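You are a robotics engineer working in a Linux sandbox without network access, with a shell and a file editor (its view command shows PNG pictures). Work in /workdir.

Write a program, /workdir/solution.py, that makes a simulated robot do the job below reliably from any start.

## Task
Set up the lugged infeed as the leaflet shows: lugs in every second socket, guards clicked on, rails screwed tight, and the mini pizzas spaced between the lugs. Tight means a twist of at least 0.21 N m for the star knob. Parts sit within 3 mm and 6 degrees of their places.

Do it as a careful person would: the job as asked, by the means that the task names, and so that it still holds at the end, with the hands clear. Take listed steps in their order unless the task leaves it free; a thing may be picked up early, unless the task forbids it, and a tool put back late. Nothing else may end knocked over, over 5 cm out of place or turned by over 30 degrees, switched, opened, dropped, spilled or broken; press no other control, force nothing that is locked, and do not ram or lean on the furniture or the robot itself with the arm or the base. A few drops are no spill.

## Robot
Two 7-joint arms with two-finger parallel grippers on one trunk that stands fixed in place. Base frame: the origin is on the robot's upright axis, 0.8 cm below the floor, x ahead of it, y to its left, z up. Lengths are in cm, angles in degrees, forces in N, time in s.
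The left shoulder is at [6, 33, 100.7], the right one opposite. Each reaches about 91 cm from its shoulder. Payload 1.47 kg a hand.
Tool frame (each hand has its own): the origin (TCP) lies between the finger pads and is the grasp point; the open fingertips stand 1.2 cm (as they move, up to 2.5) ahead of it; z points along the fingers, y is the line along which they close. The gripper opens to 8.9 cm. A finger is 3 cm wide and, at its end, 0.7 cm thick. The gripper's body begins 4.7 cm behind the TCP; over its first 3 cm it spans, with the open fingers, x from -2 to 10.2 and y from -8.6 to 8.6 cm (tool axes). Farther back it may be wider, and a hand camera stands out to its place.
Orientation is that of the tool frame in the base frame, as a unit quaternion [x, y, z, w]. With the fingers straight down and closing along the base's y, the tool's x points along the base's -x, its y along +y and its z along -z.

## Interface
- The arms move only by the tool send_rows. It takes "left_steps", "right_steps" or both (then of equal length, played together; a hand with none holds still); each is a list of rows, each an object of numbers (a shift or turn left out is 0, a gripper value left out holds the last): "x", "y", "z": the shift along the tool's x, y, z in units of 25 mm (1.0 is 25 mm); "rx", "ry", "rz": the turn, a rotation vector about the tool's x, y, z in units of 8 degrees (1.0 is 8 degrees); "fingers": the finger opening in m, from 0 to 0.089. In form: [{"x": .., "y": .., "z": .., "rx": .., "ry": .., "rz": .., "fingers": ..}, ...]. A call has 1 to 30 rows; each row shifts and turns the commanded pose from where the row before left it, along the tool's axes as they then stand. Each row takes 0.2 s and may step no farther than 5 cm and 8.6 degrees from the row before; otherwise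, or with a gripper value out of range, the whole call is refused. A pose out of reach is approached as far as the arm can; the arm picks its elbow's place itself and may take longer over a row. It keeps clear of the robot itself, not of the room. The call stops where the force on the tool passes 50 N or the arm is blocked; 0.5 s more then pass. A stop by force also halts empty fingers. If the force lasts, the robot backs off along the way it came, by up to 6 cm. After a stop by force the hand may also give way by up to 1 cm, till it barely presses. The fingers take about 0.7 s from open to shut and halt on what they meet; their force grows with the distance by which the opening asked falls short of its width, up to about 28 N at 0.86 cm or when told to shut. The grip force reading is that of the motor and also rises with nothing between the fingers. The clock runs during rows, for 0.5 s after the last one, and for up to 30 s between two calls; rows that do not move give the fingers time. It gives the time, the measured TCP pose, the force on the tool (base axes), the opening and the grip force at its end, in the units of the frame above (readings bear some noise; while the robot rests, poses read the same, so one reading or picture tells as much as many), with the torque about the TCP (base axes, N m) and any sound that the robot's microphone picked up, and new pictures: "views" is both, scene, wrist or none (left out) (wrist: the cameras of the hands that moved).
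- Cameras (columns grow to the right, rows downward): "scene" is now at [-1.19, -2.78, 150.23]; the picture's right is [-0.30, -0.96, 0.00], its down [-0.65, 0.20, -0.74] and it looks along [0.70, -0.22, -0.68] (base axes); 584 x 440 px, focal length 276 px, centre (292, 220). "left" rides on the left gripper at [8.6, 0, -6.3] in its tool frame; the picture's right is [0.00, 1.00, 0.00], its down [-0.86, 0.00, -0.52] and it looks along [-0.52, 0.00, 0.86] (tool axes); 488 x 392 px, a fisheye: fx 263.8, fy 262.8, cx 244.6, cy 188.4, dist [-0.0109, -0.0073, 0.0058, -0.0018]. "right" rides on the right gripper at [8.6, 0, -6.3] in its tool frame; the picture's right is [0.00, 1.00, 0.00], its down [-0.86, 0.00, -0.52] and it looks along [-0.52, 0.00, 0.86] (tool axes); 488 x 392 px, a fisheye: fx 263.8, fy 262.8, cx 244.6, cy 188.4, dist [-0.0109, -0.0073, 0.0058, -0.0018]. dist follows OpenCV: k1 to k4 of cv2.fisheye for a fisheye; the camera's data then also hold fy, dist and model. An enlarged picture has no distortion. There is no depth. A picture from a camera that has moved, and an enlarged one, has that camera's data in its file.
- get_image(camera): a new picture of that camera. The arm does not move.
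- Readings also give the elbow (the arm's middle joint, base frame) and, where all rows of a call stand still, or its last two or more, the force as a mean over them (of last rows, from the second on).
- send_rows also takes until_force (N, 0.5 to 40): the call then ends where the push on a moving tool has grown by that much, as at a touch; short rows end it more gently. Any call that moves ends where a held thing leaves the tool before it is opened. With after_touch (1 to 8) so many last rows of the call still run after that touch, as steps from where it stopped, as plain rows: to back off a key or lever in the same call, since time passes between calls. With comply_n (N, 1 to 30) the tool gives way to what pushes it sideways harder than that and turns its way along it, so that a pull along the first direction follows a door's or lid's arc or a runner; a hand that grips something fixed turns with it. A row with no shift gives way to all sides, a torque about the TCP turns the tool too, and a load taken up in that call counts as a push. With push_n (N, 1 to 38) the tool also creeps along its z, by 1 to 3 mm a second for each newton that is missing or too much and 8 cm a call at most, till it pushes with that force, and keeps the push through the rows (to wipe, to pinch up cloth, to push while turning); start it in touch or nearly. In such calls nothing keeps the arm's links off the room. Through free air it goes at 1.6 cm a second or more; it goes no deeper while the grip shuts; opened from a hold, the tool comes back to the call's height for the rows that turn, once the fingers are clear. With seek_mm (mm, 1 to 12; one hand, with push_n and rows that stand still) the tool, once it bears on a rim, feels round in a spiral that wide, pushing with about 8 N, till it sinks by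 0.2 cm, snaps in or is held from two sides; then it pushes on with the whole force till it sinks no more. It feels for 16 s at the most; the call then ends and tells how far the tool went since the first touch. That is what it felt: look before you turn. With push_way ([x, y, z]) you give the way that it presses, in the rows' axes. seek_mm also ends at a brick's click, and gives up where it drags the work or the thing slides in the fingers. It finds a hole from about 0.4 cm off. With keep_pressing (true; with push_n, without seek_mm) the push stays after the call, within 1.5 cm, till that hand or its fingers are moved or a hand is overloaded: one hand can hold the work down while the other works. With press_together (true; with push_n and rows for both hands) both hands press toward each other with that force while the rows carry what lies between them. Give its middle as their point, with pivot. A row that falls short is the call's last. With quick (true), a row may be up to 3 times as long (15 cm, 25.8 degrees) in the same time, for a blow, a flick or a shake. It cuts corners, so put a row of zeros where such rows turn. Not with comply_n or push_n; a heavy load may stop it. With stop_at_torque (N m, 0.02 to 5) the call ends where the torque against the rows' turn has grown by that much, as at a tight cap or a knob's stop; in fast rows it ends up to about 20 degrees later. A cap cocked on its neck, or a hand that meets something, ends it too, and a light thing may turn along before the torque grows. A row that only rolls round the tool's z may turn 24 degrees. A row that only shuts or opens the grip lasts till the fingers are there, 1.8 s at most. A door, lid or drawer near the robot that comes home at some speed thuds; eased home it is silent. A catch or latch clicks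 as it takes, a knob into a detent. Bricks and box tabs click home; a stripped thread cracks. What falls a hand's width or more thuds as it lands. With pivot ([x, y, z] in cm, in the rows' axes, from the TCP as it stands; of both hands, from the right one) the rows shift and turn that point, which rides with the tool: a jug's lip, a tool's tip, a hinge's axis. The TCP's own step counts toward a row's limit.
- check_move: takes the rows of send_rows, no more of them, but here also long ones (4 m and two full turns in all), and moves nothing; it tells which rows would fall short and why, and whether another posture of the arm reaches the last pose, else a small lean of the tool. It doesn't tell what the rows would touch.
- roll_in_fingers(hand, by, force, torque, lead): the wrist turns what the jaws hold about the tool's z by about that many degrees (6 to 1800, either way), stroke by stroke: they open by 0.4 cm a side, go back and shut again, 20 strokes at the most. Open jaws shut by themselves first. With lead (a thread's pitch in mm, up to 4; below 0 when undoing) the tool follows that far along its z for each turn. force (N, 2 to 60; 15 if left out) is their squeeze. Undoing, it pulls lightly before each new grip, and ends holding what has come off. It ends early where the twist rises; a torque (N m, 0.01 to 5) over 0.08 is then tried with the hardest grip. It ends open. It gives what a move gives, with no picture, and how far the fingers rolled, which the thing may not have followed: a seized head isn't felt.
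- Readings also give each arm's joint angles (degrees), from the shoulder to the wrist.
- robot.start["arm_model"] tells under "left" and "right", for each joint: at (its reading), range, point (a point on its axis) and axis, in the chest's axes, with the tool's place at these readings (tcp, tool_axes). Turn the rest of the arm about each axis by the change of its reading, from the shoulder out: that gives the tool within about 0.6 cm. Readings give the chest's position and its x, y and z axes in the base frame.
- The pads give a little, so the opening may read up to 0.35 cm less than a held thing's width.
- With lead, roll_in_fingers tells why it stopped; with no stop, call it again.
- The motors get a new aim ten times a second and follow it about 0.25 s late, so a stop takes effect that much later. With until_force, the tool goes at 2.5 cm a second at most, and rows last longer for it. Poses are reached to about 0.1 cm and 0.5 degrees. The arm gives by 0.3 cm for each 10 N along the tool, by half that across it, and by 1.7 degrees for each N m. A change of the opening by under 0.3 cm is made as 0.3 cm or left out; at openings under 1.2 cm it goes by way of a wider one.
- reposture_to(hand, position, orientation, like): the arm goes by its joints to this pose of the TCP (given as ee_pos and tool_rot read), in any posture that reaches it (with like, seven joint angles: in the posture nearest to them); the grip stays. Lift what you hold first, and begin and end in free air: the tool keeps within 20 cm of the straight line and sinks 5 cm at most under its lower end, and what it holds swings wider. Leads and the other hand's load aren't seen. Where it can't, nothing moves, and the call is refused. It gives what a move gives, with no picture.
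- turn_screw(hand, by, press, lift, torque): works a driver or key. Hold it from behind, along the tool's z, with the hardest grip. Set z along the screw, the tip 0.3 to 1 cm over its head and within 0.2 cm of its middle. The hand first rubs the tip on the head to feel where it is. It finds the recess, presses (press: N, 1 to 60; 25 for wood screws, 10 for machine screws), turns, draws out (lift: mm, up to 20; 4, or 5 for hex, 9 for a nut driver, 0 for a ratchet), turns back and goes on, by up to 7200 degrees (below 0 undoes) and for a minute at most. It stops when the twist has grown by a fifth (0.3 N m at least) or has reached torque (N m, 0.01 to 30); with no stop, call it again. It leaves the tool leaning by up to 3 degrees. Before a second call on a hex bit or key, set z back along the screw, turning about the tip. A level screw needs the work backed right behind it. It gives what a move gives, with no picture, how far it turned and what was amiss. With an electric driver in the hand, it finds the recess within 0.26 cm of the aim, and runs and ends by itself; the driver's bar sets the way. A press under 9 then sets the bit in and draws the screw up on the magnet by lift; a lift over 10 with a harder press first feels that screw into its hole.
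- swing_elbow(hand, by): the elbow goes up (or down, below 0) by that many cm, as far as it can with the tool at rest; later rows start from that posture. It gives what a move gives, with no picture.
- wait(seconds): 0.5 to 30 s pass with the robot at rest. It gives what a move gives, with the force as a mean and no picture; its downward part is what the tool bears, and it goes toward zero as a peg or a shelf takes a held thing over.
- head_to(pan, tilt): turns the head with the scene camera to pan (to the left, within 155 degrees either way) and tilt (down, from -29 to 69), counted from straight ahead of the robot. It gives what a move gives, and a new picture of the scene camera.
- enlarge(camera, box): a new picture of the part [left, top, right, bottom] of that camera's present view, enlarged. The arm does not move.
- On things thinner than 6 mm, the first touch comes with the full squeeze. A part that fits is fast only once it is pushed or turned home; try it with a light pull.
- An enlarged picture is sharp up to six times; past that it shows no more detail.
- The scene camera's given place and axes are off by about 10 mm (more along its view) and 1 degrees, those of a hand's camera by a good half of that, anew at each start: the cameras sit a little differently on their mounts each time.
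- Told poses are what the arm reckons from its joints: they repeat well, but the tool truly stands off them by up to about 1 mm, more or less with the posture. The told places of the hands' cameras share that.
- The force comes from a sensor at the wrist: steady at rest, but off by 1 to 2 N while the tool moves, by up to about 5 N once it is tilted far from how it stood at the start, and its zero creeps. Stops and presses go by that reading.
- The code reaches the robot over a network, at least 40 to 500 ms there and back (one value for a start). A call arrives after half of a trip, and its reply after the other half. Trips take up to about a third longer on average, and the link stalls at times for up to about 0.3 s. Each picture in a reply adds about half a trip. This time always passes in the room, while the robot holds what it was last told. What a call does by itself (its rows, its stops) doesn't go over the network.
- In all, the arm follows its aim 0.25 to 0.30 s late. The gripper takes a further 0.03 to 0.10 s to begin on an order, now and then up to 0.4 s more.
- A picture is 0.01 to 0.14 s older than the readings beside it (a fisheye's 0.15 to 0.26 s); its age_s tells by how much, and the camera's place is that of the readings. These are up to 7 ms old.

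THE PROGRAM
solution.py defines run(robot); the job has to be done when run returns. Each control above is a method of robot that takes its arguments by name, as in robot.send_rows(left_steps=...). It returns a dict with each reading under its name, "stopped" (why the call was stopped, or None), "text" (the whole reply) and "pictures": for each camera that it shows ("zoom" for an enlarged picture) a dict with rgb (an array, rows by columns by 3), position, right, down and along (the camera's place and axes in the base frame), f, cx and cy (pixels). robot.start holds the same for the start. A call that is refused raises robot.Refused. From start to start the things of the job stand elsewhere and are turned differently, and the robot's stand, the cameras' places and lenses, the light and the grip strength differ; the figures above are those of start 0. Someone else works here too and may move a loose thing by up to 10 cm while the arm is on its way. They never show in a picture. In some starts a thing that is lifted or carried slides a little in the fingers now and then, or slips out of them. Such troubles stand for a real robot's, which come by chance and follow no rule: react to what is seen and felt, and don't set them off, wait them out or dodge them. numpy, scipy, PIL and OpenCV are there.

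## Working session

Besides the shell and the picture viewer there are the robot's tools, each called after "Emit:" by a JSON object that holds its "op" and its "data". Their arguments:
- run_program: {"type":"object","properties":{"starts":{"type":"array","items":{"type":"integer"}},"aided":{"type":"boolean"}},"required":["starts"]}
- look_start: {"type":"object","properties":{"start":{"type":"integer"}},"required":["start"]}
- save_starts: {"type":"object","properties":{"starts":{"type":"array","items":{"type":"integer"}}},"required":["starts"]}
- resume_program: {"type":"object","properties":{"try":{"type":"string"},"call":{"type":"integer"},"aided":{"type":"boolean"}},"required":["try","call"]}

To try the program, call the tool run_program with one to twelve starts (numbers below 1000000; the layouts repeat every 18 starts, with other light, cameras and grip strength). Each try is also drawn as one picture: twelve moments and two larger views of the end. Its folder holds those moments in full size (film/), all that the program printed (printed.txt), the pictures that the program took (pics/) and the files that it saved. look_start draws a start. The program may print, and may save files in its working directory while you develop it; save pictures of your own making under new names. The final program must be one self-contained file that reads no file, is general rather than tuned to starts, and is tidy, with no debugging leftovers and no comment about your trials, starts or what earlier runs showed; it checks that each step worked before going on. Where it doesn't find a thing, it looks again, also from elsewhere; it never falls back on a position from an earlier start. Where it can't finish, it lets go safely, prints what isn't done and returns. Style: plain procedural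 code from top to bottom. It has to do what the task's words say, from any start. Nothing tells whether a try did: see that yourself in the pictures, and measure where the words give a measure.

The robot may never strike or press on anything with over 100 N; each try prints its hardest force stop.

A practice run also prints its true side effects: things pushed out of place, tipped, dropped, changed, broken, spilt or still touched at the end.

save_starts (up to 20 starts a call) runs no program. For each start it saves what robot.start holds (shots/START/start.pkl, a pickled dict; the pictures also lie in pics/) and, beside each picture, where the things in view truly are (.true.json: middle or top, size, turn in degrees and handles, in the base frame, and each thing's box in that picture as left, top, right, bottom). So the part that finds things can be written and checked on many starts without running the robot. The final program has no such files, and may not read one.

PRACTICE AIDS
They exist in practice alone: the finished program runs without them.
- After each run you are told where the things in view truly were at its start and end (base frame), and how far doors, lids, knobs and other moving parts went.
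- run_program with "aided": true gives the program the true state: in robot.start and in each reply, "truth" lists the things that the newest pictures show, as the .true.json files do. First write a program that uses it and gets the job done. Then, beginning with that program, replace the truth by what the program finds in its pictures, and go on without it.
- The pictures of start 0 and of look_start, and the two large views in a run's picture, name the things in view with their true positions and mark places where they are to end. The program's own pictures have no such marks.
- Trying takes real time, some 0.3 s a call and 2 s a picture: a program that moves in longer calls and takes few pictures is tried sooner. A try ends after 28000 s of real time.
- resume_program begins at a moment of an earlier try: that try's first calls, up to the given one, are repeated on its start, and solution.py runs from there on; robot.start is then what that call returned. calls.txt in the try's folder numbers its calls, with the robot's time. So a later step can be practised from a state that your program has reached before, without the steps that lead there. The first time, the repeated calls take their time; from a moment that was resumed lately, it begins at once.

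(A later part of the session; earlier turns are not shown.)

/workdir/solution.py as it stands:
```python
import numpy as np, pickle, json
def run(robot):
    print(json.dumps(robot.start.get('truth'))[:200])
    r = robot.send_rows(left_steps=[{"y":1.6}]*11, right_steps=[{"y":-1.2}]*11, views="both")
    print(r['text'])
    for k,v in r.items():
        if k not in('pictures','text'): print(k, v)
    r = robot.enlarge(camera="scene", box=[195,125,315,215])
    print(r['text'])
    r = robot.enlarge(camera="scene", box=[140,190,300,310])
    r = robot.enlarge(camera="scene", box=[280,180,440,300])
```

View /workdir/runs/002_start0/film.png

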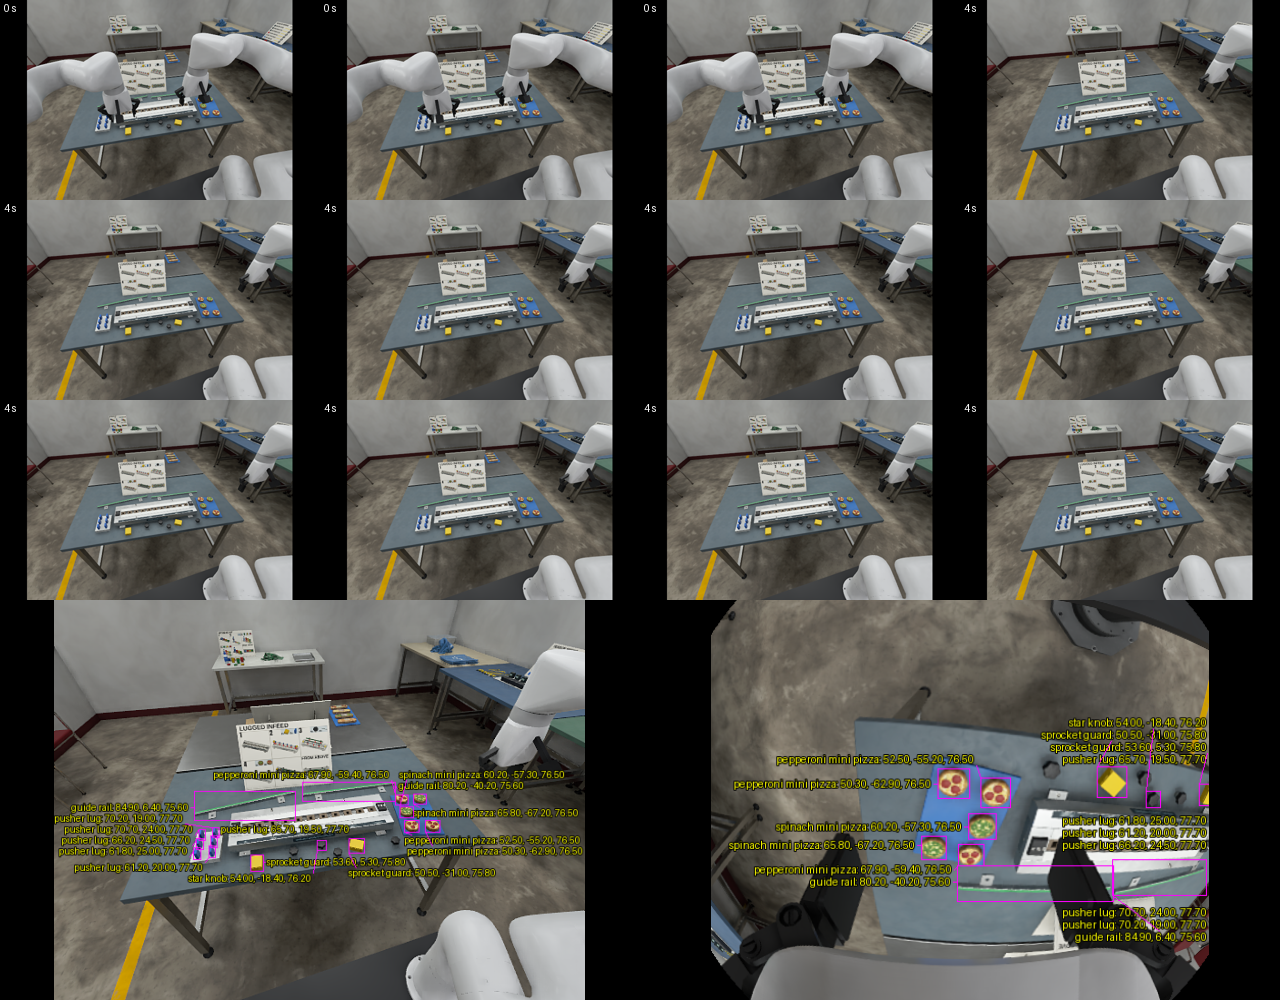

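View /workdir/runs/002_start0/pics/002_zoom.png

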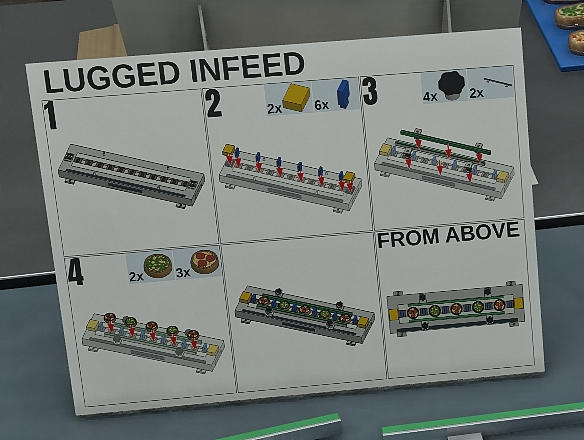

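View /workdir/runs/002_start0/pics/003_zoom.png

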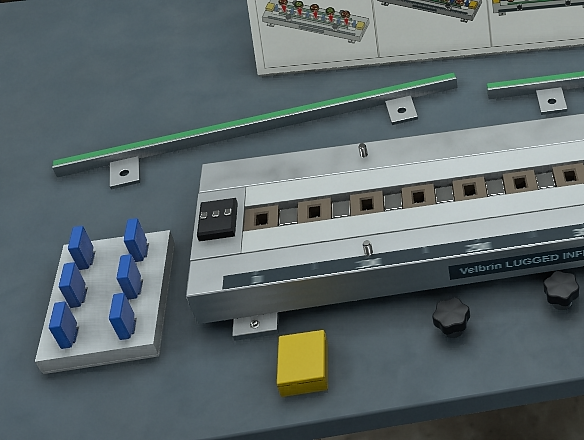

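View /workdir/runs/002_start0/pics/004_zoom.png

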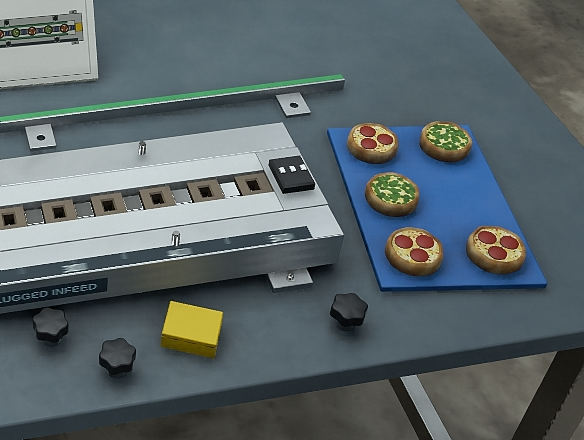

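```bash
cd /workdir; python3 -c "
import pickle, numpy as np, json
from PIL import Image
ims=[]
for s in range(18):
    d=pickle.load(open(f'shots/{s}/start.pkl','rb'))
    ims.append(d['pictures']['scene']['rgb'])
    print(s, d['left_ee_pos'], d['right_ee_pos'], d['head pan, tilt'], d['chest position'], d['left_tool_rot'], d['pictures']['scene']['f'], d['pictures']['left']['f'], d['pictures']['scene']['rgb'].shape, d['pictures']['left']['rgb'].shape)
for k in range(2):
    rows=[np.hstack(ims[k*9+i*3:k*9+i*3+3]) for i in range(3)]
    Image.fromarray(np.vstack(rows)).save(f'pics/starts{k}.png')
for s in range(18):
    th={}
    for c in ('scene','left','right'):
        for t in json.load(open(f'shots/{s}/pics/000_{c}.true.json'))['things']:
            th[(t['name'],tuple(t['centre']))]=t
    print('---',s)
    names=sorted(set(k[0] for k in th))
    for n in names:
        print('  ',n,[t['size'] for k,t in th.items() if k[0]==n][0],[(t['centre'],t['yaw']) for k,t in th.items() if k[0]==n])
"
```

```text
0 [39.09, 3.29, 107.79] [36.22, -28.85, 111.06] [-17.2, 42.6] [0.01, -0.0, 100.7] [0.0, 1.0, 0.0, 0.001] 275.9 263.8 (440, 584, 3) (392, 488, 3)
1 [37.72, 57.47, 108.62] [41.25, -20.98, 103.49] [-9.5, 48.8] [0.0, 0.02, 100.72] [0.0, 1.0, 0.001, 0.0] 230.0 263.8 (440, 584, 3) (392, 488, 3)
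2 [33.02, 62.57, 103.27] [44.49, -12.61, 101.11] [-5.0, 39.4] [0.01, 0.0, 100.69] [0.001, 1.0, 0.0, 0.0] 272.3 263.8 (440, 584, 3) (392, 488, 3)
3 [48.74, 61.92, 101.28] [50.85, -34.75, 102.79] [-13.9, 52.4] [-0.01, -0.0, 100.68] [-0.001, 1.0, 0.0, 0.0] 227.0 263.8 (440, 584, 3) (392, 488, 3)
4 [44.96, 66.87, 102.23] [43.19, -16.56, 105.4] [-10.9, 53.0] [0.01, 0.02, 100.67] [0.0, 1.0, 0.0, 0.0] 231.3 263.8 (440, 584, 3) (392, 488, 3)
5 [42.03, 19.41, 102.37] [45.97, -18.24, 106.21] [0.1, 49.5] [-0.0, -0.01, 100.7] [0.0, 1.0, 0.0, 0.0] 224.6 263.8 (440, 584, 3) (392, 488, 3)
6 [44.43, 12.95, 100.31] [44.0, -26.44, 99.89] [-1.3, 47.4] [-0.01, -0.02, 100.7] [0.0, 1.0, 0.0, 0.0] 220.8 263.8 (440, 584, 3) (392, 488, 3)
7 [45.46, 8.73, 101.1] [50.6, -31.0, 102.83] [-9.8, 50.3] [0.0, -0.01, 100.71] [0.0, 1.0, -0.001, 0.001] 293.3 263.8 (440, 584, 3) (392, 488, 3)
8 [43.14, 16.65, 103.43] [52.89, -24.13, 100.51] [-9.6, 50.8] [-0.01, 0.0, 100.69] [0.0, 1.0, 0.0, 0.0] 219.8 263.8 (440, 584, 3) (392, 488, 3)
9 [44.47, 13.0, 106.04] [42.0, -27.34, 108.92] [-5.2, 48.3] [-0.0, -0.01, 100.71] [-0.001, 1.0, -0.001, 0.0] 228.1 263.8 (440, 584, 3) (392, 488, 3)
10 [36.8, 13.48, 110.79] [43.91, -14.71, 104.72] [-4.0, 48.6] [-0.01, -0.02, 100.68] [0.001, 1.0, 0.0, 0.001] 242.0 263.8 (440, 584, 3) (392, 488, 3)
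11 [45.69, 7.23, 104.34] [43.12, -42.46, 102.72] [-14.7, 51.3] [-0.01, 0.0, 100.67] [0.001, 1.0, 0.0, 0.0] 235.4 263.8 (440, 584, 3) (392, 488, 3)
12 [38.25, 8.07, 108.66] [39.64, -23.85, 104.44] [-8.0, 50.2] [0.01, -0.01, 100.7] [0.001, 1.0, -0.001, 0.0] 232.3 263.8 (440, 584, 3) (392, 488, 3)
13 [46.52, 64.93, 104.97] [45.86, -22.24, 106.03] [-4.1, 47.6] [0.01, -0.0, 100.72] [0.0, 1.0, 0.0, 0.0] 263.6 263.8 (440, 584, 3) (392, 488, 3)
14 [43.84, 68.09, 99.05] [36.67, -13.8, 109.91] [0.9, 45.2] [-0.0, -0.0, 100.71] [0.0, 1.0, 0.0, 0.0] 225.6 263.8 (440, 584, 3) (392, 488, 3)
15 [38.46, 7.34, 109.26] [40.32, -29.05, 106.19] [-16.1, 50.7] [0.0, 0.01, 100.7] [-0.001, 1.0, 0.0, 0.0] 298.1 263.8 (440, 584, 3) (392, 488, 3)
16 [42.69, 17.83, 105.01] [35.4, -16.69, 109.88] [-2.6, 48.3] [0.01, -0.0, 100.72] [0.0, 1.0, 0.0, 0.0] 262.9 263.8 (440, 584, 3) (392, 488, 3)
17 [44.81, 42.89, 103.26] [6.86, -73.04, 110.37] [-34.9, 53.1] [-0.0, -0.01, 100.7] [0.001, 1.0, -0.001, -0.001] 277.9 263.8 (440, 584, 3) (392, 488, 3)
--- 0
   guide rail [44.0, 5.0, 1.5] [([84.9, 6.4, 75.6], -88.0), ([80.2, -40.2, 75.6], -96.0)]
   pepperoni mini pizza [5.4, 5.4, 1.7] [([52.5, -55.2, 76.5], -105.0), ([50.3, -62.9, 76.5], -5.0), ([67.9, -59.4, 76.5], 95.0)]
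   pusher lug [1.0, 2.8, 4.6] [([61.8, 25.0, 77.7], -96.0), ([61.2, 20.0, 77.7], -96.0), ([66.2, 24.5, 77.7], -96.0), ([65.7, 19.5, 77.7], -96.0), ([70.7, 24.0, 77.7], -96.0), ([70.2, 19.0, 77.7], -96.0)]
   spinach mini pizza [5.4, 5.4, 1.7] [([65.8, -67.2, 76.5], -55.0), ([60.2, -57.3, 76.5], 45.0)]
   sprocket guard [4.0, 5.0, 2.0] [([53.6, 5.3, 75.8], -97.0), ([50.5, -31.0, 75.8], -33.0)]
   star knob [3.1, 3.3, 2.7] [([54.0, -18.4, 76.2], -90.0)]
--- 1
   guide rail [44.0, 5.0, 1.5] [([82.2, 22.4, 74.4], -99.0), ([83.6, -33.1, 74.4], -89.0)]
   pepperoni mini pizza [5.4, 5.4, 1.7] [([57.1, -46.5, 75.3], -90.0), ([57.1, -54.5, 75.3], 10.0), ([73.1, -46.6, 75.3], 110.0)]
   pusher lug [1.0, 2.8, 4.6] [([58.9, 36.3, 76.5], -91.0), ([58.8, 31.3, 76.5], -91.0), ([63.4, 36.3, 76.5], -91.0), ([63.3, 31.3, 76.5], -91.0), ([67.9, 36.2, 76.5], -91.0), ([67.8, 31.2, 76.5], -91.0)]
   spinach mini pizza [5.4, 5.4, 1.7] [([73.1, -54.6, 75.3], -40.0), ([65.1, -46.6, 75.3], 60.0)]
   sprocket guard [4.0, 5.0, 2.0] [([54.8, 14.0, 74.6], -85.0), ([51.8, -26.8, 74.6], -88.0)]
   star knob [3.1, 3.3, 2.7] [([55.3, 24.2, 74.9], 88.0)]
--- 2
   guide rail [44.0, 5.0, 1.5] [([81.5, 28.2, 73.9], -78.0), ([88.1, -20.7, 73.9], -88.0)]
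   pepperoni mini pizza [5.4, 5.4, 1.7] [([61.6, -42.8, 74.8], -90.0), ([61.6, -50.8, 74.8], 10.0), ([77.6, -42.8, 74.8], 110.0)]
   pusher lug [1.0, 2.8, 4.6] [([57.8, 41.1, 76.1], -87.0), ([58.0, 36.1, 76.1], -87.0), ([62.3, 41.3, 76.1], -87.0), ([62.5, 36.3, 76.1], -87.0), ([66.7, 41.6, 76.1], -87.0), ([67.0, 36.6, 76.1], -87.0)]
   spinach mini pizza [5.4, 5.4, 1.7] [([77.6, -50.8, 74.8], -40.0), ([69.6, -42.8, 74.8], 60.0)]
   sprocket guard [4.0, 5.0, 2.0] [([55.0, 17.1, 74.2], -70.0), ([57.5, -15.2, 74.2], -84.0)]
   star knob [3.1, 3.3, 2.7] [([51.7, 26.8, 74.5], -160.0)]
--- 3
   guide rail [44.0, 5.0, 1.5] [([86.8, 9.8, 74.0], -91.0), ([79.7, -41.2, 74.0], -103.0)]
   pepperoni mini pizza [5.4, 5.4, 1.7] [([50.5, -50.2, 74.9], -35.0), ([50.5, -60.0, 74.9], 4.0), ([67.2, -53.6, 74.9], 104.0)]
   pusher lug [1.0, 2.8, 4.6] [([63.4, 30.7, 76.2], -96.0), ([62.8, 25.7, 76.2], -96.0), ([67.9, 30.2, 76.2], -96.0), ([67.3, 25.2, 76.2], -96.0), ([72.3, 29.7, 76.2], -96.0), ([71.8, 24.7, 76.2], -96.0)]
   spinach mini pizza [5.4, 5.4, 1.7] [([66.4, -61.6, 74.9], -46.0), ([59.2, -52.8, 74.9], 54.0)]
   sprocket guard [4.0, 5.0, 2.0] [([54.3, 8.6, 74.3], -117.0), ([52.1, -23.0, 74.3], -16.0)]
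   star knob [3.1, 3.3, 2.7] [([56.9, 20.2, 74.6], 141.0)]
--- 4
   guide rail [44.0, 5.0, 1.5] [([87.4, 21.5, 74.5], -90.0), ([85.6, -30.0, 74.5], -86.0)]
   pepperoni mini pizza [5.4, 5.4, 1.7] [([54.4, -39.5, 75.4], 128.0), ([55.0, -48.6, 75.4], -3.0), ([72.4, -44.4, 75.4], 97.0)]
   pusher lug [1.0, 2.8, 4.6] [([59.4, 37.9, 76.6], -90.0), ([59.4, 32.9, 76.6], -90.0), ([63.9, 37.9, 76.6], -90.0), ([63.9, 32.9, 76.6], -90.0), ([68.4, 37.9, 76.6], -90.0), ([68.4, 32.9, 76.6], -90.0)]
   spinach mini pizza [5.4, 5.4, 1.7] [([70.6, -52.2, 75.4], -53.0), ([63.3, -42.1, 75.4], 173.0)]
   sprocket guard [4.0, 5.0, 2.0] [([55.3, 13.5, 74.7], -76.0), ([52.4, -26.0, 74.7], -98.0)]
   star knob [3.1, 3.3, 2.7] [([53.7, 6.7, 75.1], 35.0)]
--- 5
   guide rail [44.0, 5.0, 1.5] [([80.8, 32.9, 74.5], -81.0), ([82.1, -19.4, 74.5], -88.0)]
   pepperoni mini pizza [5.4, 5.4, 1.7] [([56.8, -33.4, 75.4], -102.0), ([55.2, -41.2, 75.4], -2.0), ([72.5, -36.6, 75.4], 98.0)]
   pusher lug [1.0, 2.8, 4.6] [([56.7, 48.0, 76.7], -88.0), ([56.9, 43.0, 76.7], -88.0), ([61.2, 48.2, 76.7], -88.0), ([61.4, 43.2, 76.7], -88.0), ([65.7, 48.3, 76.7], -88.0), ([65.9, 43.3, 76.7], -88.0)]
   spinach mini pizza [5.4, 5.4, 1.7] [([70.8, -44.4, 75.4], -52.0), ([64.6, -35.0, 75.4], 48.0)]
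   sprocket guard [4.0, 5.0, 2.0] [([52.1, 21.5, 74.8], -59.0), ([52.7, -11.3, 74.8], -45.0)]
   star knob [3.1, 3.3, 2.7] [([55.0, 2.3, 75.1], -67.0)]
--- 6
   guide rail [44.0, 5.0, 1.5] [([83.8, 17.3, 74.2], -86.0), ([86.6, -29.4, 74.2], -95.0)]
   pepperoni mini pizza [5.4, 5.4, 1.7] [([58.0, -52.3, 75.1], -81.0), ([59.3, -60.2, 75.1], 19.0), ([73.8, -49.6, 75.1], 119.0)]
   pusher lug [1.0, 2.8, 4.6] [([57.1, 33.9, 76.3], -86.0), ([57.4, 28.9, 76.3], -86.0), ([61.5, 34.3, 76.3], -86.0), ([61.9, 29.3, 76.3], -86.0), ([66.0, 34.6, 76.3], -86.0), ([66.4, 29.6, 76.3], -86.0)]
   spinach mini pizza [5.4, 5.4, 1.7] [([76.6, -58.1, 75.1], 173.0), ([65.9, -51.0, 75.1], 69.0)]
   sprocket guard [4.0, 5.0, 2.0] [([55.7, 9.6, 74.4], -84.0), ([56.3, -18.6, 74.4], -94.0)]
   star knob [3.1, 3.3, 2.7] [([52.6, -3.8, 74.8], -152.0)]
--- 7
   guide rail [44.0, 5.0, 1.5] [([83.8, 17.0, 73.9], -100.0), ([79.6, -34.5, 73.9], -87.0)]
   pepperoni mini pizza [5.4, 5.4, 1.7] [([51.6, -50.8, 74.8], -86.0), ([52.1, -58.8, 74.8], 14.0), ([67.6, -49.7, 74.8], 114.0)]
   pusher lug [1.0, 2.8, 4.6] [([59.2, 31.6, 76.1], -93.0), ([58.9, 26.6, 76.1], -93.0), ([63.7, 31.4, 76.1], -93.0), ([63.4, 26.4, 76.1], -93.0), ([68.2, 31.2, 76.1], -93.0), ([67.9, 26.2, 76.1], -93.0)]
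   spinach mini pizza [5.4, 5.4, 1.7] [([68.1, -57.7, 74.8], -36.0), ([59.6, -50.3, 74.8], 64.0)]
   sprocket guard [4.0, 5.0, 2.0] [([51.3, 8.2, 74.2], -98.0), ([51.8, -26.7, 74.2], -102.0)]
   star knob [3.1, 3.3, 2.7] [([54.7, 1.1, 74.5], 167.0)]
--- 8
   guide rail [44.0, 5.0, 1.5] [([82.4, 26.2, 75.0], -89.0), ([85.7, -20.4, 75.0], -93.0)]
   pepperoni mini pizza [5.4, 5.4, 1.7] [([51.8, -43.9, 75.9], 160.0), ([53.6, -52.4, 75.9], 13.0), ([69.3, -43.7, 75.9], 113.0)]
   pusher lug [1.0, 2.8, 4.6] [([58.6, 39.3, 77.1], -91.0), ([58.6, 34.3, 77.1], -91.0), ([63.1, 39.2, 77.1], -91.0), ([63.1, 34.2, 77.1], -91.0), ([67.6, 39.2, 77.1], -91.0), ([67.6, 34.2, 77.1], -91.0)]
   spinach mini pizza [5.4, 5.4, 1.7] [([68.9, -52.4, 75.9], -151.0), ([61.3, -44.1, 75.9], 63.0)]
   sprocket guard [4.0, 5.0, 2.0] [([54.9, 15.8, 75.2], 72.0), ([53.3, -20.7, 75.2], -85.0)]
   star knob [3.1, 3.3, 2.7] [([55.2, -11.7, 75.5], 173.0)]
--- 9
   guide rail [44.0, 5.0, 1.5] [([85.2, 14.2, 74.8], -102.0), ([82.0, -37.1, 74.8], -98.0)]
   pepperoni mini pizza [5.4, 5.4, 1.7] [([54.0, -48.6, 75.7], -104.0), ([52.1, -56.3, 75.7], -4.0), ([69.5, -52.4, 75.7], 96.0)]
   pusher lug [1.0, 2.8, 4.6] [([63.2, 35.2, 76.9], -95.0), ([62.8, 30.2, 76.9], -95.0), ([67.7, 34.8, 76.9], -95.0), ([67.2, 29.9, 76.9], -95.0), ([72.1, 34.5, 76.9], -95.0), ([71.7, 29.5, 76.9], -95.0)]
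   spinach mini pizza [5.4, 5.4, 1.7] [([67.6, -60.1, 75.7], -54.0), ([61.7, -50.5, 75.7], 46.0)]
   sprocket guard [4.0, 5.0, 2.0] [([54.8, 13.3, 75.0], -85.0), ([52.5, -26.6, 75.0], -14.0)]
   star knob [3.1, 3.3, 2.7] [([57.0, 34.5, 75.3], -152.0)]
--- 10
   guide rail [44.0, 5.0, 1.5] [([87.1, 26.4, 75.7], -93.0), ([85.7, -26.0, 75.7], -96.0)]
   pepperoni mini pizza [5.4, 5.4, 1.7] [([54.6, -37.2, 76.6], -101.0), ([55.3, -47.4, 76.6], 166.0), ([73.2, -38.9, 76.6], 110.0)]
   pusher lug [1.0, 2.8, 4.6] [([60.9, 43.8, 77.9], -92.0), ([60.7, 38.8, 77.9], -92.0), ([65.4, 43.6, 77.9], -92.0), ([65.2, 38.6, 77.9], -92.0), ([69.9, 43.5, 77.9], -92.0), ([69.7, 38.5, 77.9], -92.0)]
   spinach mini pizza [5.4, 5.4, 1.7] [([73.2, -46.9, 76.6], -40.0), ([65.2, -38.9, 76.6], 60.0)]
   sprocket guard [4.0, 5.0, 2.0] [([54.1, 19.4, 76.0], -111.0), ([51.9, -15.5, 76.0], -86.0)]
   star knob [3.1, 3.3, 2.7] [([56.3, -8.7, 76.3], -67.0)]
--- 11
   guide rail [44.0, 5.0, 1.5] [([86.1, 6.6, 73.9], -97.0), ([81.2, -38.9, 73.9], -89.0)]
   pepperoni mini pizza [5.4, 5.4, 1.7] [([51.4, -55.0, 74.8], -89.0), ([51.6, -63.0, 74.8], 11.0), ([67.4, -54.6, 74.8], 111.0)]
   pusher lug [1.0, 2.8, 4.6] [([61.3, 27.1, 76.1], -94.0), ([60.9, 22.1, 76.1], -94.0), ([65.8, 26.8, 76.1], -94.0), ([65.4, 21.8, 76.1], -94.0), ([70.3, 26.4, 76.1], -94.0), ([69.9, 21.4, 76.1], -94.0)]
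   spinach mini pizza [5.4, 5.4, 1.7] [([67.6, -62.6, 74.8], -39.0), ([59.4, -54.8, 74.8], 61.0)]
   sprocket guard [4.0, 5.0, 2.0] [([54.0, 3.1, 74.2], -89.0), ([52.9, -26.7, 74.2], 40.0)]
   star knob [3.1, 3.3, 2.7] [([54.3, 21.7, 74.5], 55.0)]
--- 12
   guide rail [44.0, 5.0, 1.5] [([82.1, 10.4, 74.0], -97.0), ([82.2, -37.3, 74.0], -80.0)]
   pepperoni mini pizza [5.4, 5.4, 1.7] [([53.4, -49.6, 74.9], -91.0), ([53.2, -57.6, 74.9], 9.0), ([69.4, -50.0, 74.9], 109.0)]
   pusher lug [1.0, 2.8, 4.6] [([57.1, 30.2, 76.1], -89.0), ([57.1, 25.2, 76.1], -89.0), ([61.6, 30.3, 76.1], -89.0), ([61.6, 25.3, 76.1], -89.0), ([66.1, 30.4, 76.1], -89.0), ([66.1, 25.4, 76.1], -89.0)]
   spinach mini pizza [5.4, 5.4, 1.7] [([69.2, -58.0, 74.9], -41.0), ([61.4, -49.8, 74.9], 59.0)]
   sprocket guard [4.0, 5.0, 2.0] [([53.8, 4.6, 74.2], -68.0), ([54.3, -27.9, 74.2], -88.0)]
   star knob [3.1, 3.3, 2.7] [([50.8, 24.9, 74.6], 6.0)]
--- 13
   guide rail [44.0, 5.0, 1.5] [([89.1, 19.7, 74.2], 89.0), ([85.8, -34.7, 74.2], -91.0)]
   pepperoni mini pizza [5.4, 5.4, 1.7] [([55.5, -49.1, 75.1], -84.0), ([56.4, -57.0, 75.1], 16.0), ([71.4, -47.3, 75.1], 116.0)]
   pusher lug [1.0, 2.8, 4.6] [([66.1, 36.9, 76.3], -95.0), ([65.7, 31.9, 76.3], -95.0), ([70.6, 36.5, 76.3], -95.0), ([70.2, 31.6, 76.3], -95.0), ([75.1, 36.2, 76.3], -95.0), ([74.7, 31.2, 76.3], -95.0)]
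   spinach mini pizza [5.4, 5.4, 1.7] [([72.3, -55.3, 75.1], -34.0), ([63.5, -48.2, 75.1], 66.0)]
   sprocket guard [4.0, 5.0, 2.0] [([61.1, 9.1, 74.4], -100.0), ([56.2, -19.1, 74.4], 86.0)]
   star knob [3.1, 3.3, 2.7] [([58.8, 24.7, 74.8], -161.0)]
--- 14
   guide rail [44.0, 5.0, 1.5] [([88.7, 19.6, 75.6], -96.0), ([93.8, -31.4, 75.6], -86.0)]
   pepperoni mini pizza [5.4, 5.4, 1.7] [([67.9, -40.5, 76.5], -81.0), ([69.1, -48.4, 76.5], 19.0), ([83.6, -38.0, 76.5], 119.0)]
   pusher lug [1.0, 2.8, 4.6] [([64.9, 37.5, 77.7], -87.0), ([65.1, 32.5, 77.7], -87.0), ([69.3, 37.8, 77.7], -87.0), ([69.6, 32.8, 77.7], -87.0), ([73.8, 38.0, 77.7], -87.0), ([74.1, 33.0, 77.7], -87.0)]
   spinach mini pizza [5.4, 5.4, 1.7] [([75.8, -39.2, 76.5], 69.0)]
   sprocket guard [4.0, 5.0, 2.0] [([60.1, 12.8, 75.8], -78.0), ([63.1, -22.9, 75.8], -82.0)]
   star knob [3.1, 3.3, 2.7] [([57.0, 26.7, 76.2], -161.0), ([64.6, 6.0, 76.2], 152.0)]
--- 15
   guide rail [44.0, 5.0, 1.5] [([82.6, 10.8, 74.6], -86.0), ([82.5, -38.1, 74.6], -94.0)]
   pepperoni mini pizza [5.4, 5.4, 1.7] [([49.3, -54.8, 75.5], -95.0), ([48.6, -62.7, 75.5], 5.0), ([65.2, -56.1, 75.5], 105.0)]
   pusher lug [1.0, 2.8, 4.6] [([59.6, 28.8, 76.7], -94.0), ([59.3, 23.8, 76.7], -94.0), ([64.1, 28.4, 76.7], -94.0), ([63.8, 23.4, 76.7], -94.0), ([68.6, 28.1, 76.7], -94.0), ([68.2, 23.1, 76.7], -94.0)]
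   spinach mini pizza [5.4, 5.4, 1.7] [([64.6, -64.1, 75.5], -45.0), ([57.3, -55.4, 75.5], 55.0)]
   sprocket guard [4.0, 5.0, 2.0] [([51.7, 3.0, 74.8], -65.0), ([49.9, -31.1, 74.8], -100.0)]
   star knob [3.1, 3.3, 2.7] [([49.2, -3.6, 75.2], -76.0)]
--- 16
   guide rail [44.0, 5.0, 1.5] [([82.4, 27.9, 75.7], -94.0), ([83.6, -22.4, 75.7], -91.0)]
   pepperoni mini pizza [5.4, 5.4, 1.7] [([57.9, -38.0, 76.6], -99.0), ([56.7, -45.9, 76.6], 1.0), ([73.7, -40.4, 76.6], 101.0)]
   pusher lug [1.0, 2.8, 4.6] [([58.0, 42.3, 77.8], -89.0), ([58.1, 37.3, 77.8], -89.0), ([62.5, 42.4, 77.8], -89.0), ([62.6, 37.4, 77.8], -89.0), ([67.0, 42.5, 77.8], -89.0), ([67.1, 37.5, 77.8], -89.0)]
   spinach mini pizza [5.4, 5.4, 1.7] [([72.6, -48.3, 76.6], -49.0), ([65.8, -39.2, 76.6], 51.0)]
   sprocket guard [4.0, 5.0, 2.0] [([54.4, 21.5, 75.9], -109.0), ([54.4, -17.3, 75.9], 92.0)]
   star knob [3.1, 3.3, 2.7] [([51.1, 42.2, 76.3], 78.0)]
--- 17
   guide rail [44.0, 5.0, 1.5] [([78.4, -32.6, 74.2], -128.0), ([50.8, -69.8, 74.2], -130.0)]
   pepperoni mini pizza [5.4, 5.4, 1.7] [([13.6, -63.5, 75.1], -169.0), ([9.8, -71.4, 75.1], -35.0), ([26.9, -76.9, 75.1], 65.0)]
   pusher lug [1.0, 2.8, 4.6] [([72.7, -4.7, 76.3], -132.0), ([69.3, -8.4, 76.3], -132.0), ([76.0, -7.7, 76.3], -132.0), ([72.6, -11.4, 76.3], -132.0), ([79.3, -10.7, 76.3], -132.0), ([76.0, -14.4, 76.3], -132.0)]
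   spinach mini pizza [5.4, 5.4, 1.7] [([21.2, -82.6, 75.1], -85.0), ([21.2, -71.3, 75.1], 15.0)]
   sprocket guard [4.0, 5.0, 2.0] [([48.3, -23.1, 74.4], -167.0), ([24.2, -47.2, 74.4], -132.0)]
   star knob [3.1, 3.3, 2.7] [([32.7, -43.7, 74.8], -134.0)]
```

View /workdir/pics/starts0.png

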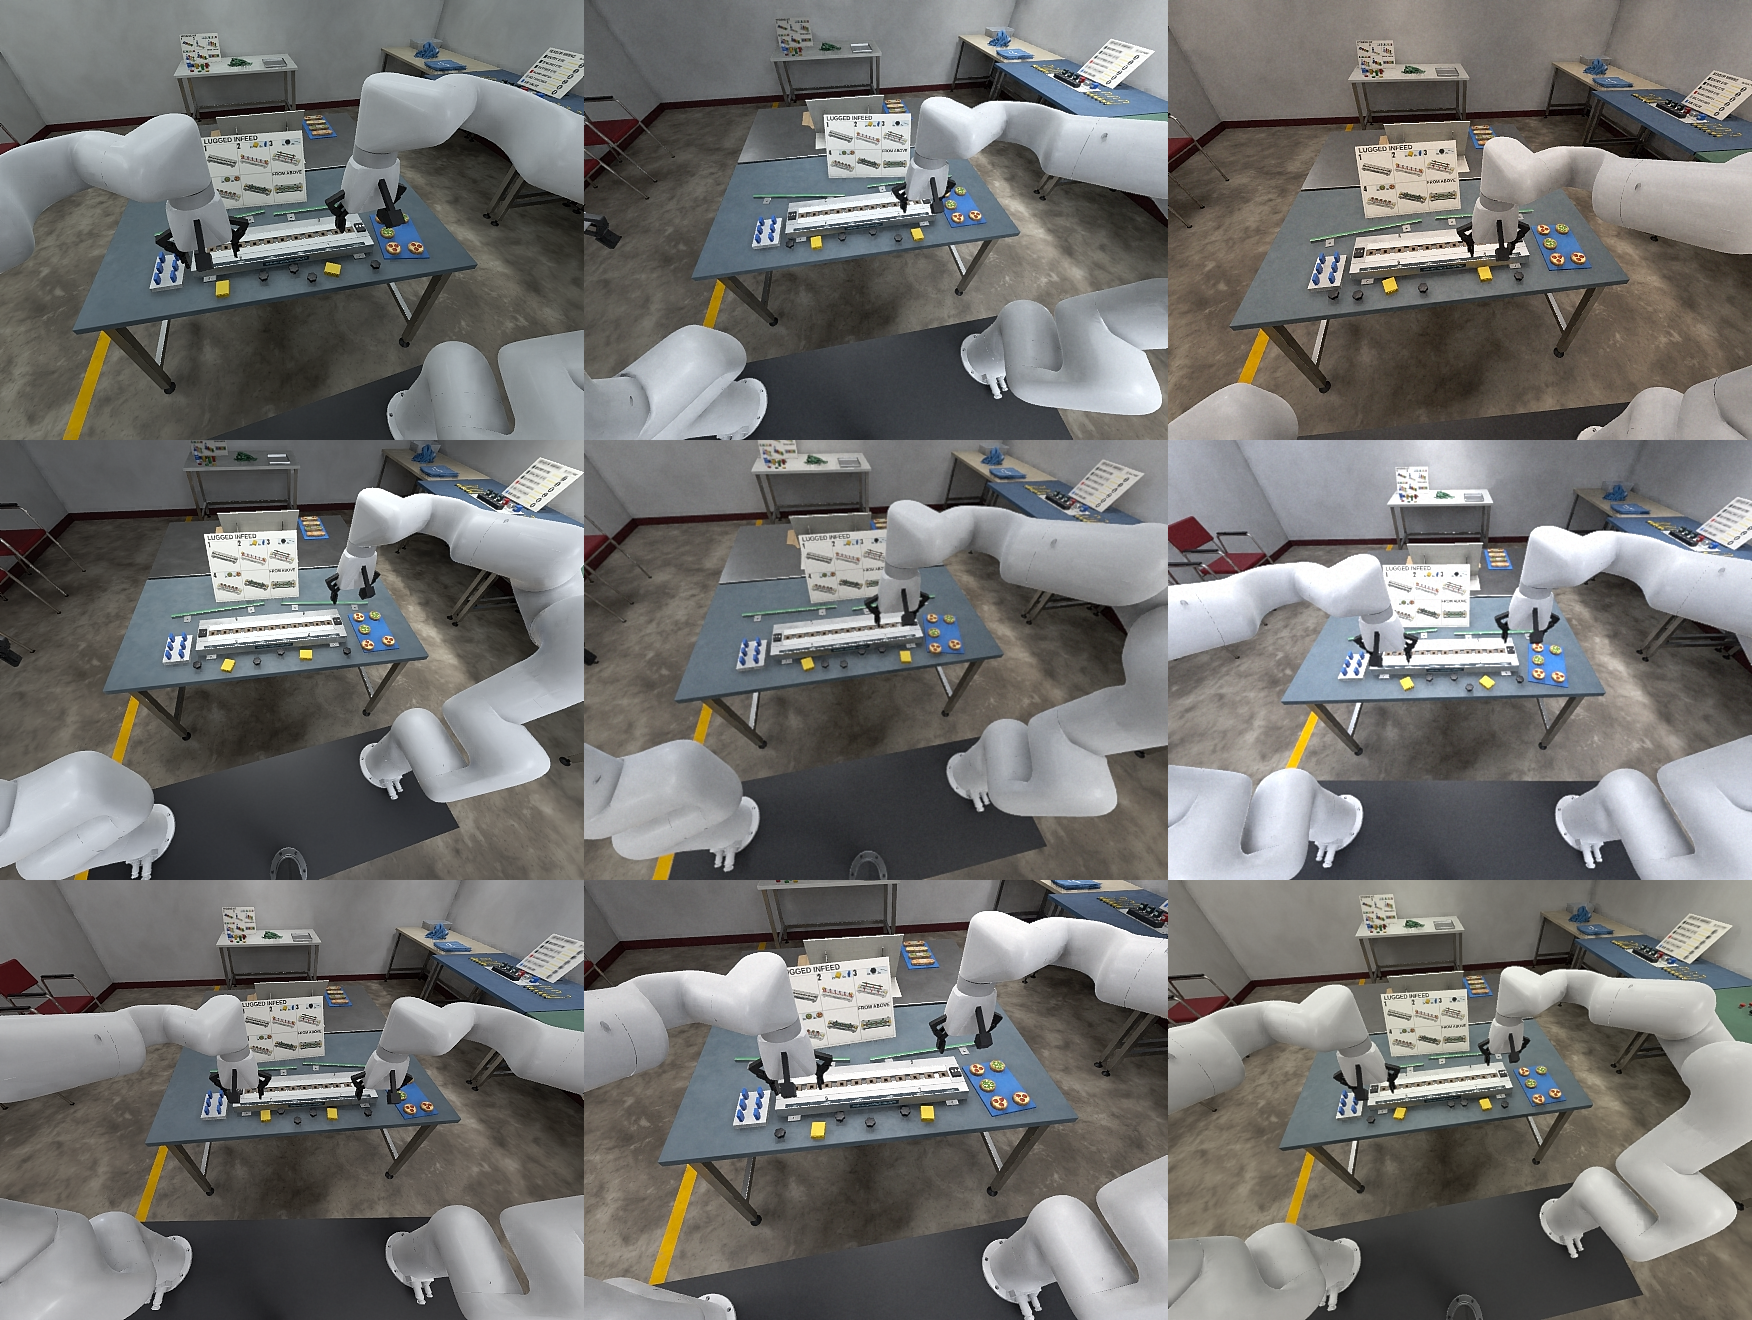

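View /workdir/pics/starts1.png

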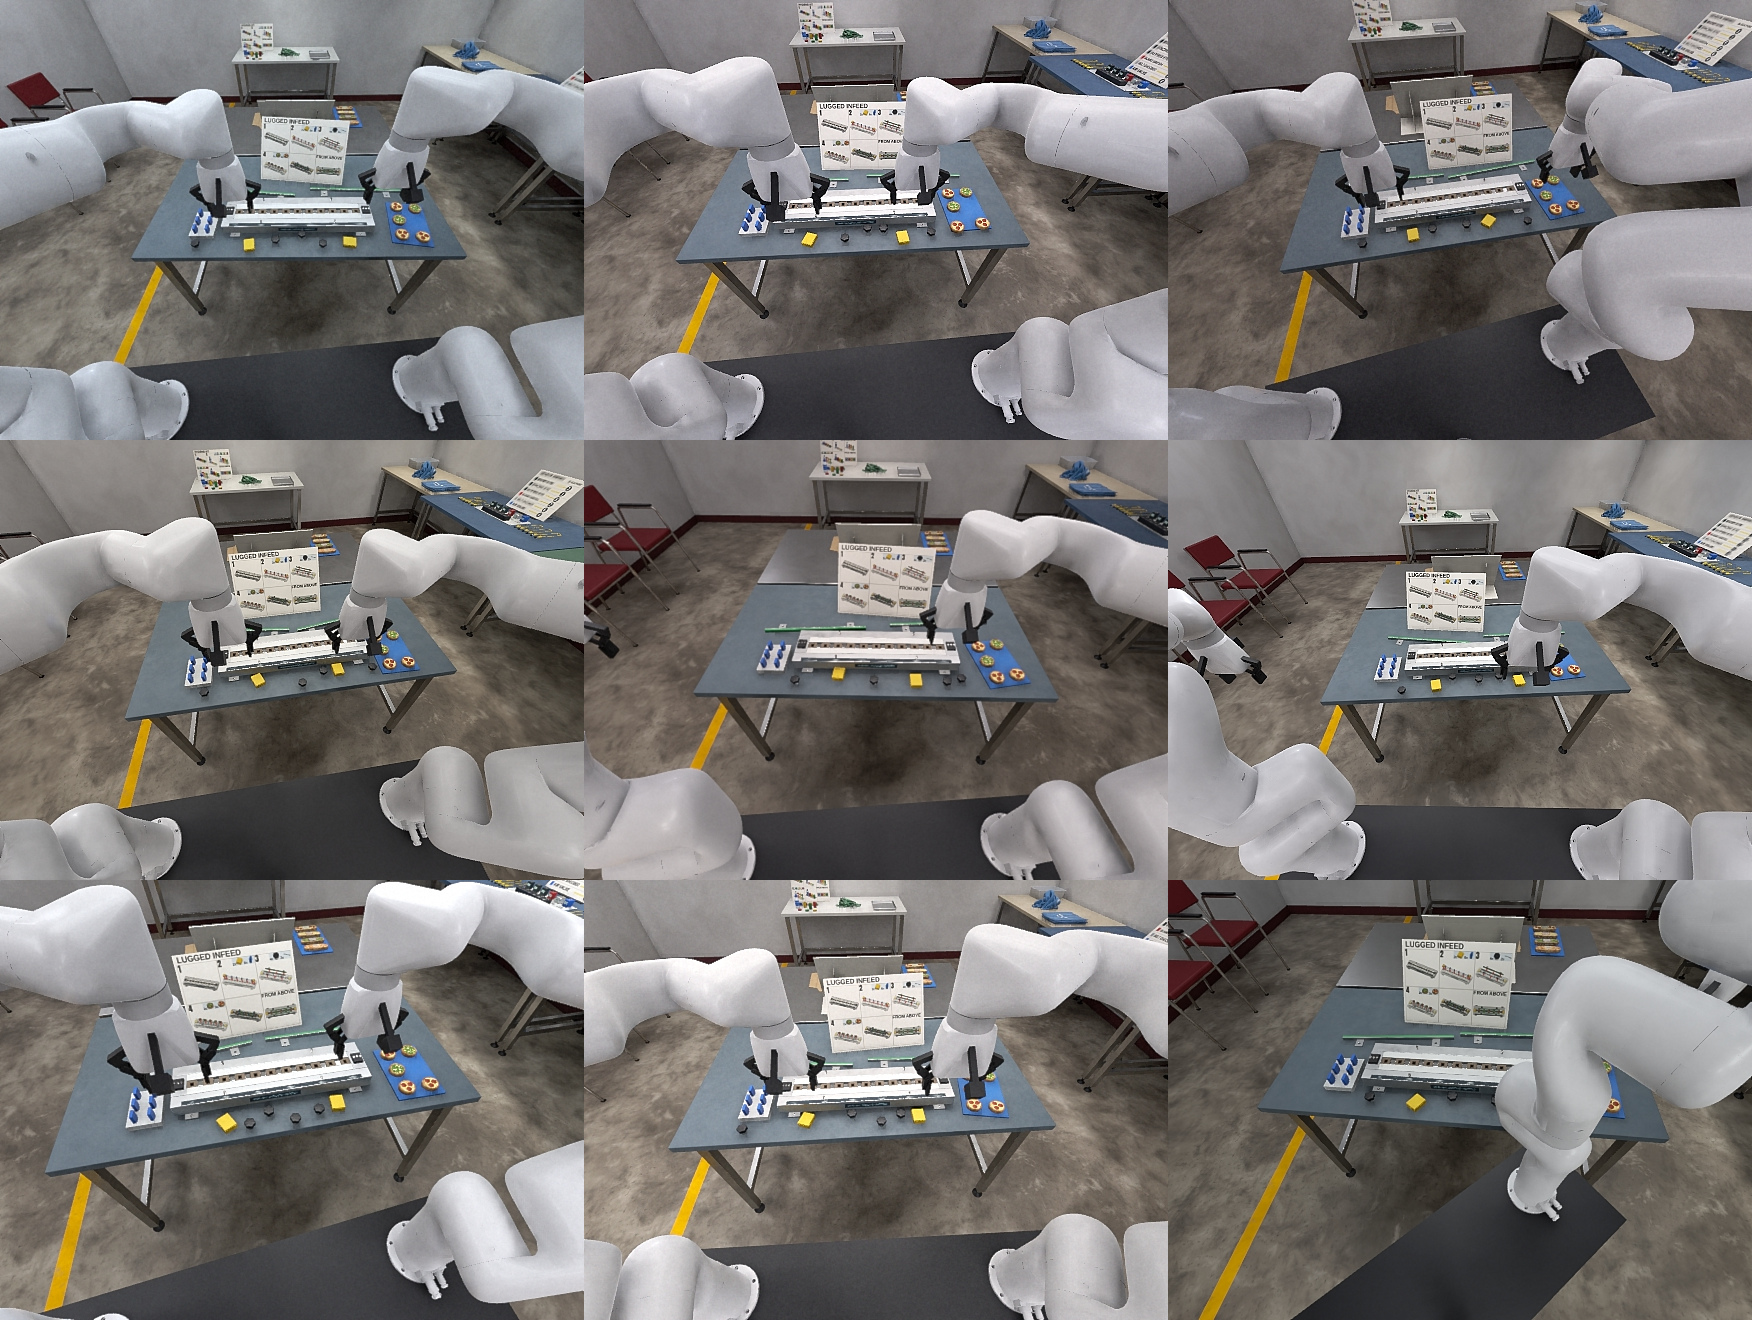

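```bash
cd /workdir; ls; ls runs
```

```text
pics
runs
shots
solution.py
start0
002_start0
```

```bash
cd /workdir; mkdir -p dev; cat > dev/lib0.py <<'EOF'
import numpy as np, cv2, pickle
from scipy.spatial.transform import Rotation as Rot

def pose(r, hand):
    return np.array(r[hand+'_ee_pos'], float), Rot.from_quat(r[hand+'_tool_rot']).as_matrix()

def down(yaw=0.0, tilt=0.0, toward=0.0):
    R = Rot.from_euler('z', yaw, degrees=True).as_matrix() @ np.diag([-1.0, 1.0, -1.0])
    a = np.radians(toward)
    axis = np.array([np.sin(a), -np.cos(a), 0.0])
    return Rot.from_rotvec(axis*np.radians(tilt)).as_matrix() @ R

def rows_between(p0, R0, p1, R1, step=3.0, turn=7.0):
    rv = Rot.from_matrix(R0.T @ R1).as_rotvec()
    n = int(max(1, np.ceil(np.linalg.norm(p1-p0)/step), np.ceil(np.degrees(np.linalg.norm(rv))/turn)))
    rows = []
    for i in range(n):
        R = R0 @ Rot.from_rotvec(rv*i/n).as_matrix()
        d = R.T @ (p1-p0)/n/2.5
        t = np.degrees(rv)/n/8
        rows.append(dict(zip(('x','y','z','rx','ry','rz'), map(float, (*d, *t)))))
    return rows

class S: r=None
def go(robot, hand, p, R=None, step=3.0, fingers=None, **kw):
    p0, R0 = pose(S.r, hand)
    R = R0 if R is None else R
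    rows = rows_between(p0, R0, np.array(p, float), R, step)
    if fingers is not None: rows[0]['fingers']=fingers/100
    for i in range(0, len(rows), 30):
        S.r = robot.send_rows(**{hand+'_steps': rows[i:i+30]}, **kw)
        if S.r['stopped']: break
    q, Q = pose(S.r, hand)
    print('go', hand, np.round(p,2), '->', q, 'rot err', np.round(np.degrees(Rot.from_matrix(Q@R.T).as_rotvec()),2), S.r['stopped'], 'F', S.r[hand+'_wrist_force'], 'J', S.r[hand+'_joint angles'], 't', S.r['time'])
    return S.r
def grip(robot, hand, w):
    S.r = robot.send_rows(**{hand+'_steps': [{'fingers': w/100}]})
    print('grip', w, S.r[hand+'_opening'], S.r[hand+'_grip_force'], S.r[hand+'_wrist_force'], S.r[hand+'_ee_pos'], S.r['stopped'])
    return S.r
def project(pic, P):
    d = np.atleast_2d(P) - pic['position']
    x, y, z = d@pic['right'], d@pic['down'], d@pic['along']
    if pic.get('model') == 'fisheye':
        r = np.hypot(x, y)+1e-12
        th = np.arctan2(r, z); k = pic['dist']
        td = th*(1+k[0]*th**2+k[1]*th**4+k[2]*th**6+k[3]*th**8)
        return np.c_[pic['cx']+pic['f']*td*x/r, pic['cy']+pic['fy']*td*y/r]
    return np.c_[pic['cx']+pic['f']*x/z, pic['cy']+pic.get('fy',pic['f'])*y/z]
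def zoom_at(robot, cam, pic, P, half):
    u, v = project(pic, np.array(P,float))[0]
    h, w = pic['rgb'].shape[:2]
    hv = half*h/w
    u = np.clip(u, half, w-half); v = np.clip(v, hv, h-hv)
    r = robot.enlarge(camera=cam, box=[int(u-half), int(v-hv), int(u+half), int(v+hv)])
    z = r['pictures']['zoom']
    print('zoom', {k:(v if k!='rgb' else v.shape) for k,v in z.items()}, r['text'])
    return z
EOF
cat > dev/e1.py <<'EOF'
def run(robot):
    S.r = robot.start
    go(robot,'left',[45,35,105],down())
    go(robot,'right',[45,-60,105],down())
    for box in ([205,135,255,173],[235,135,285,173],[262,135,312,173],[205,170,255,208],[237,170,287,208],[265,168,315,206]):
        robot.enlarge(camera='scene', box=box)
    go(robot,'right',[70,-16,100],down(0,50))
    pic = robot.get_image(camera='right')['pictures']['right']
    go(robot,'right',[60,-60,90],down())
    pic = robot.get_image(camera='right')['pictures']['right']
    zoom_at(robot,'right',pic,[60.2,-57.3,76.5],60)
    zoom_at(robot,'right',pic,[52.5,-55.2,76.5],60)
    go(robot,'left',[66,22,88],down())
    pic = robot.get_image(camera='left')['pictures']['left']
    zoom_at(robot,'left',pic,[66,22,78],80)
    go(robot,'left',[68,5,90],down())
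    pic = robot.get_image(camera='left')['pictures']['left']
    zoom_at(robot,'left',pic,[68,10,79],70)
    zoom_at(robot,'left',pic,[68,2,79],70)
    zoom_at(robot,'left',pic,[68,5,79],243)
    go(robot,'left',[47,5,82],down(0,35))
    pic = robot.get_image(camera='left')['pictures']['left']
    zoom_at(robot,'left',pic,[53.6,5.3,75.8],70)
    zoom_at(robot,'left',pic,[68,10,79],50)
    zoom_at(robot,'left',pic,[62,-2,80],40)
    zoom_at(robot,'left',pic,[62,20,78],50)
    go(robot,'right',[46,-18.4,80],down(0,55))
    pic = robot.get_image(camera='right')['pictures']['right']
    zoom_at(robot,'right',pic,[54,-18.4,76.2],45)
EOF
cat dev/lib0.py dev/e1.py > solution.py
```

```text
(no output)
```

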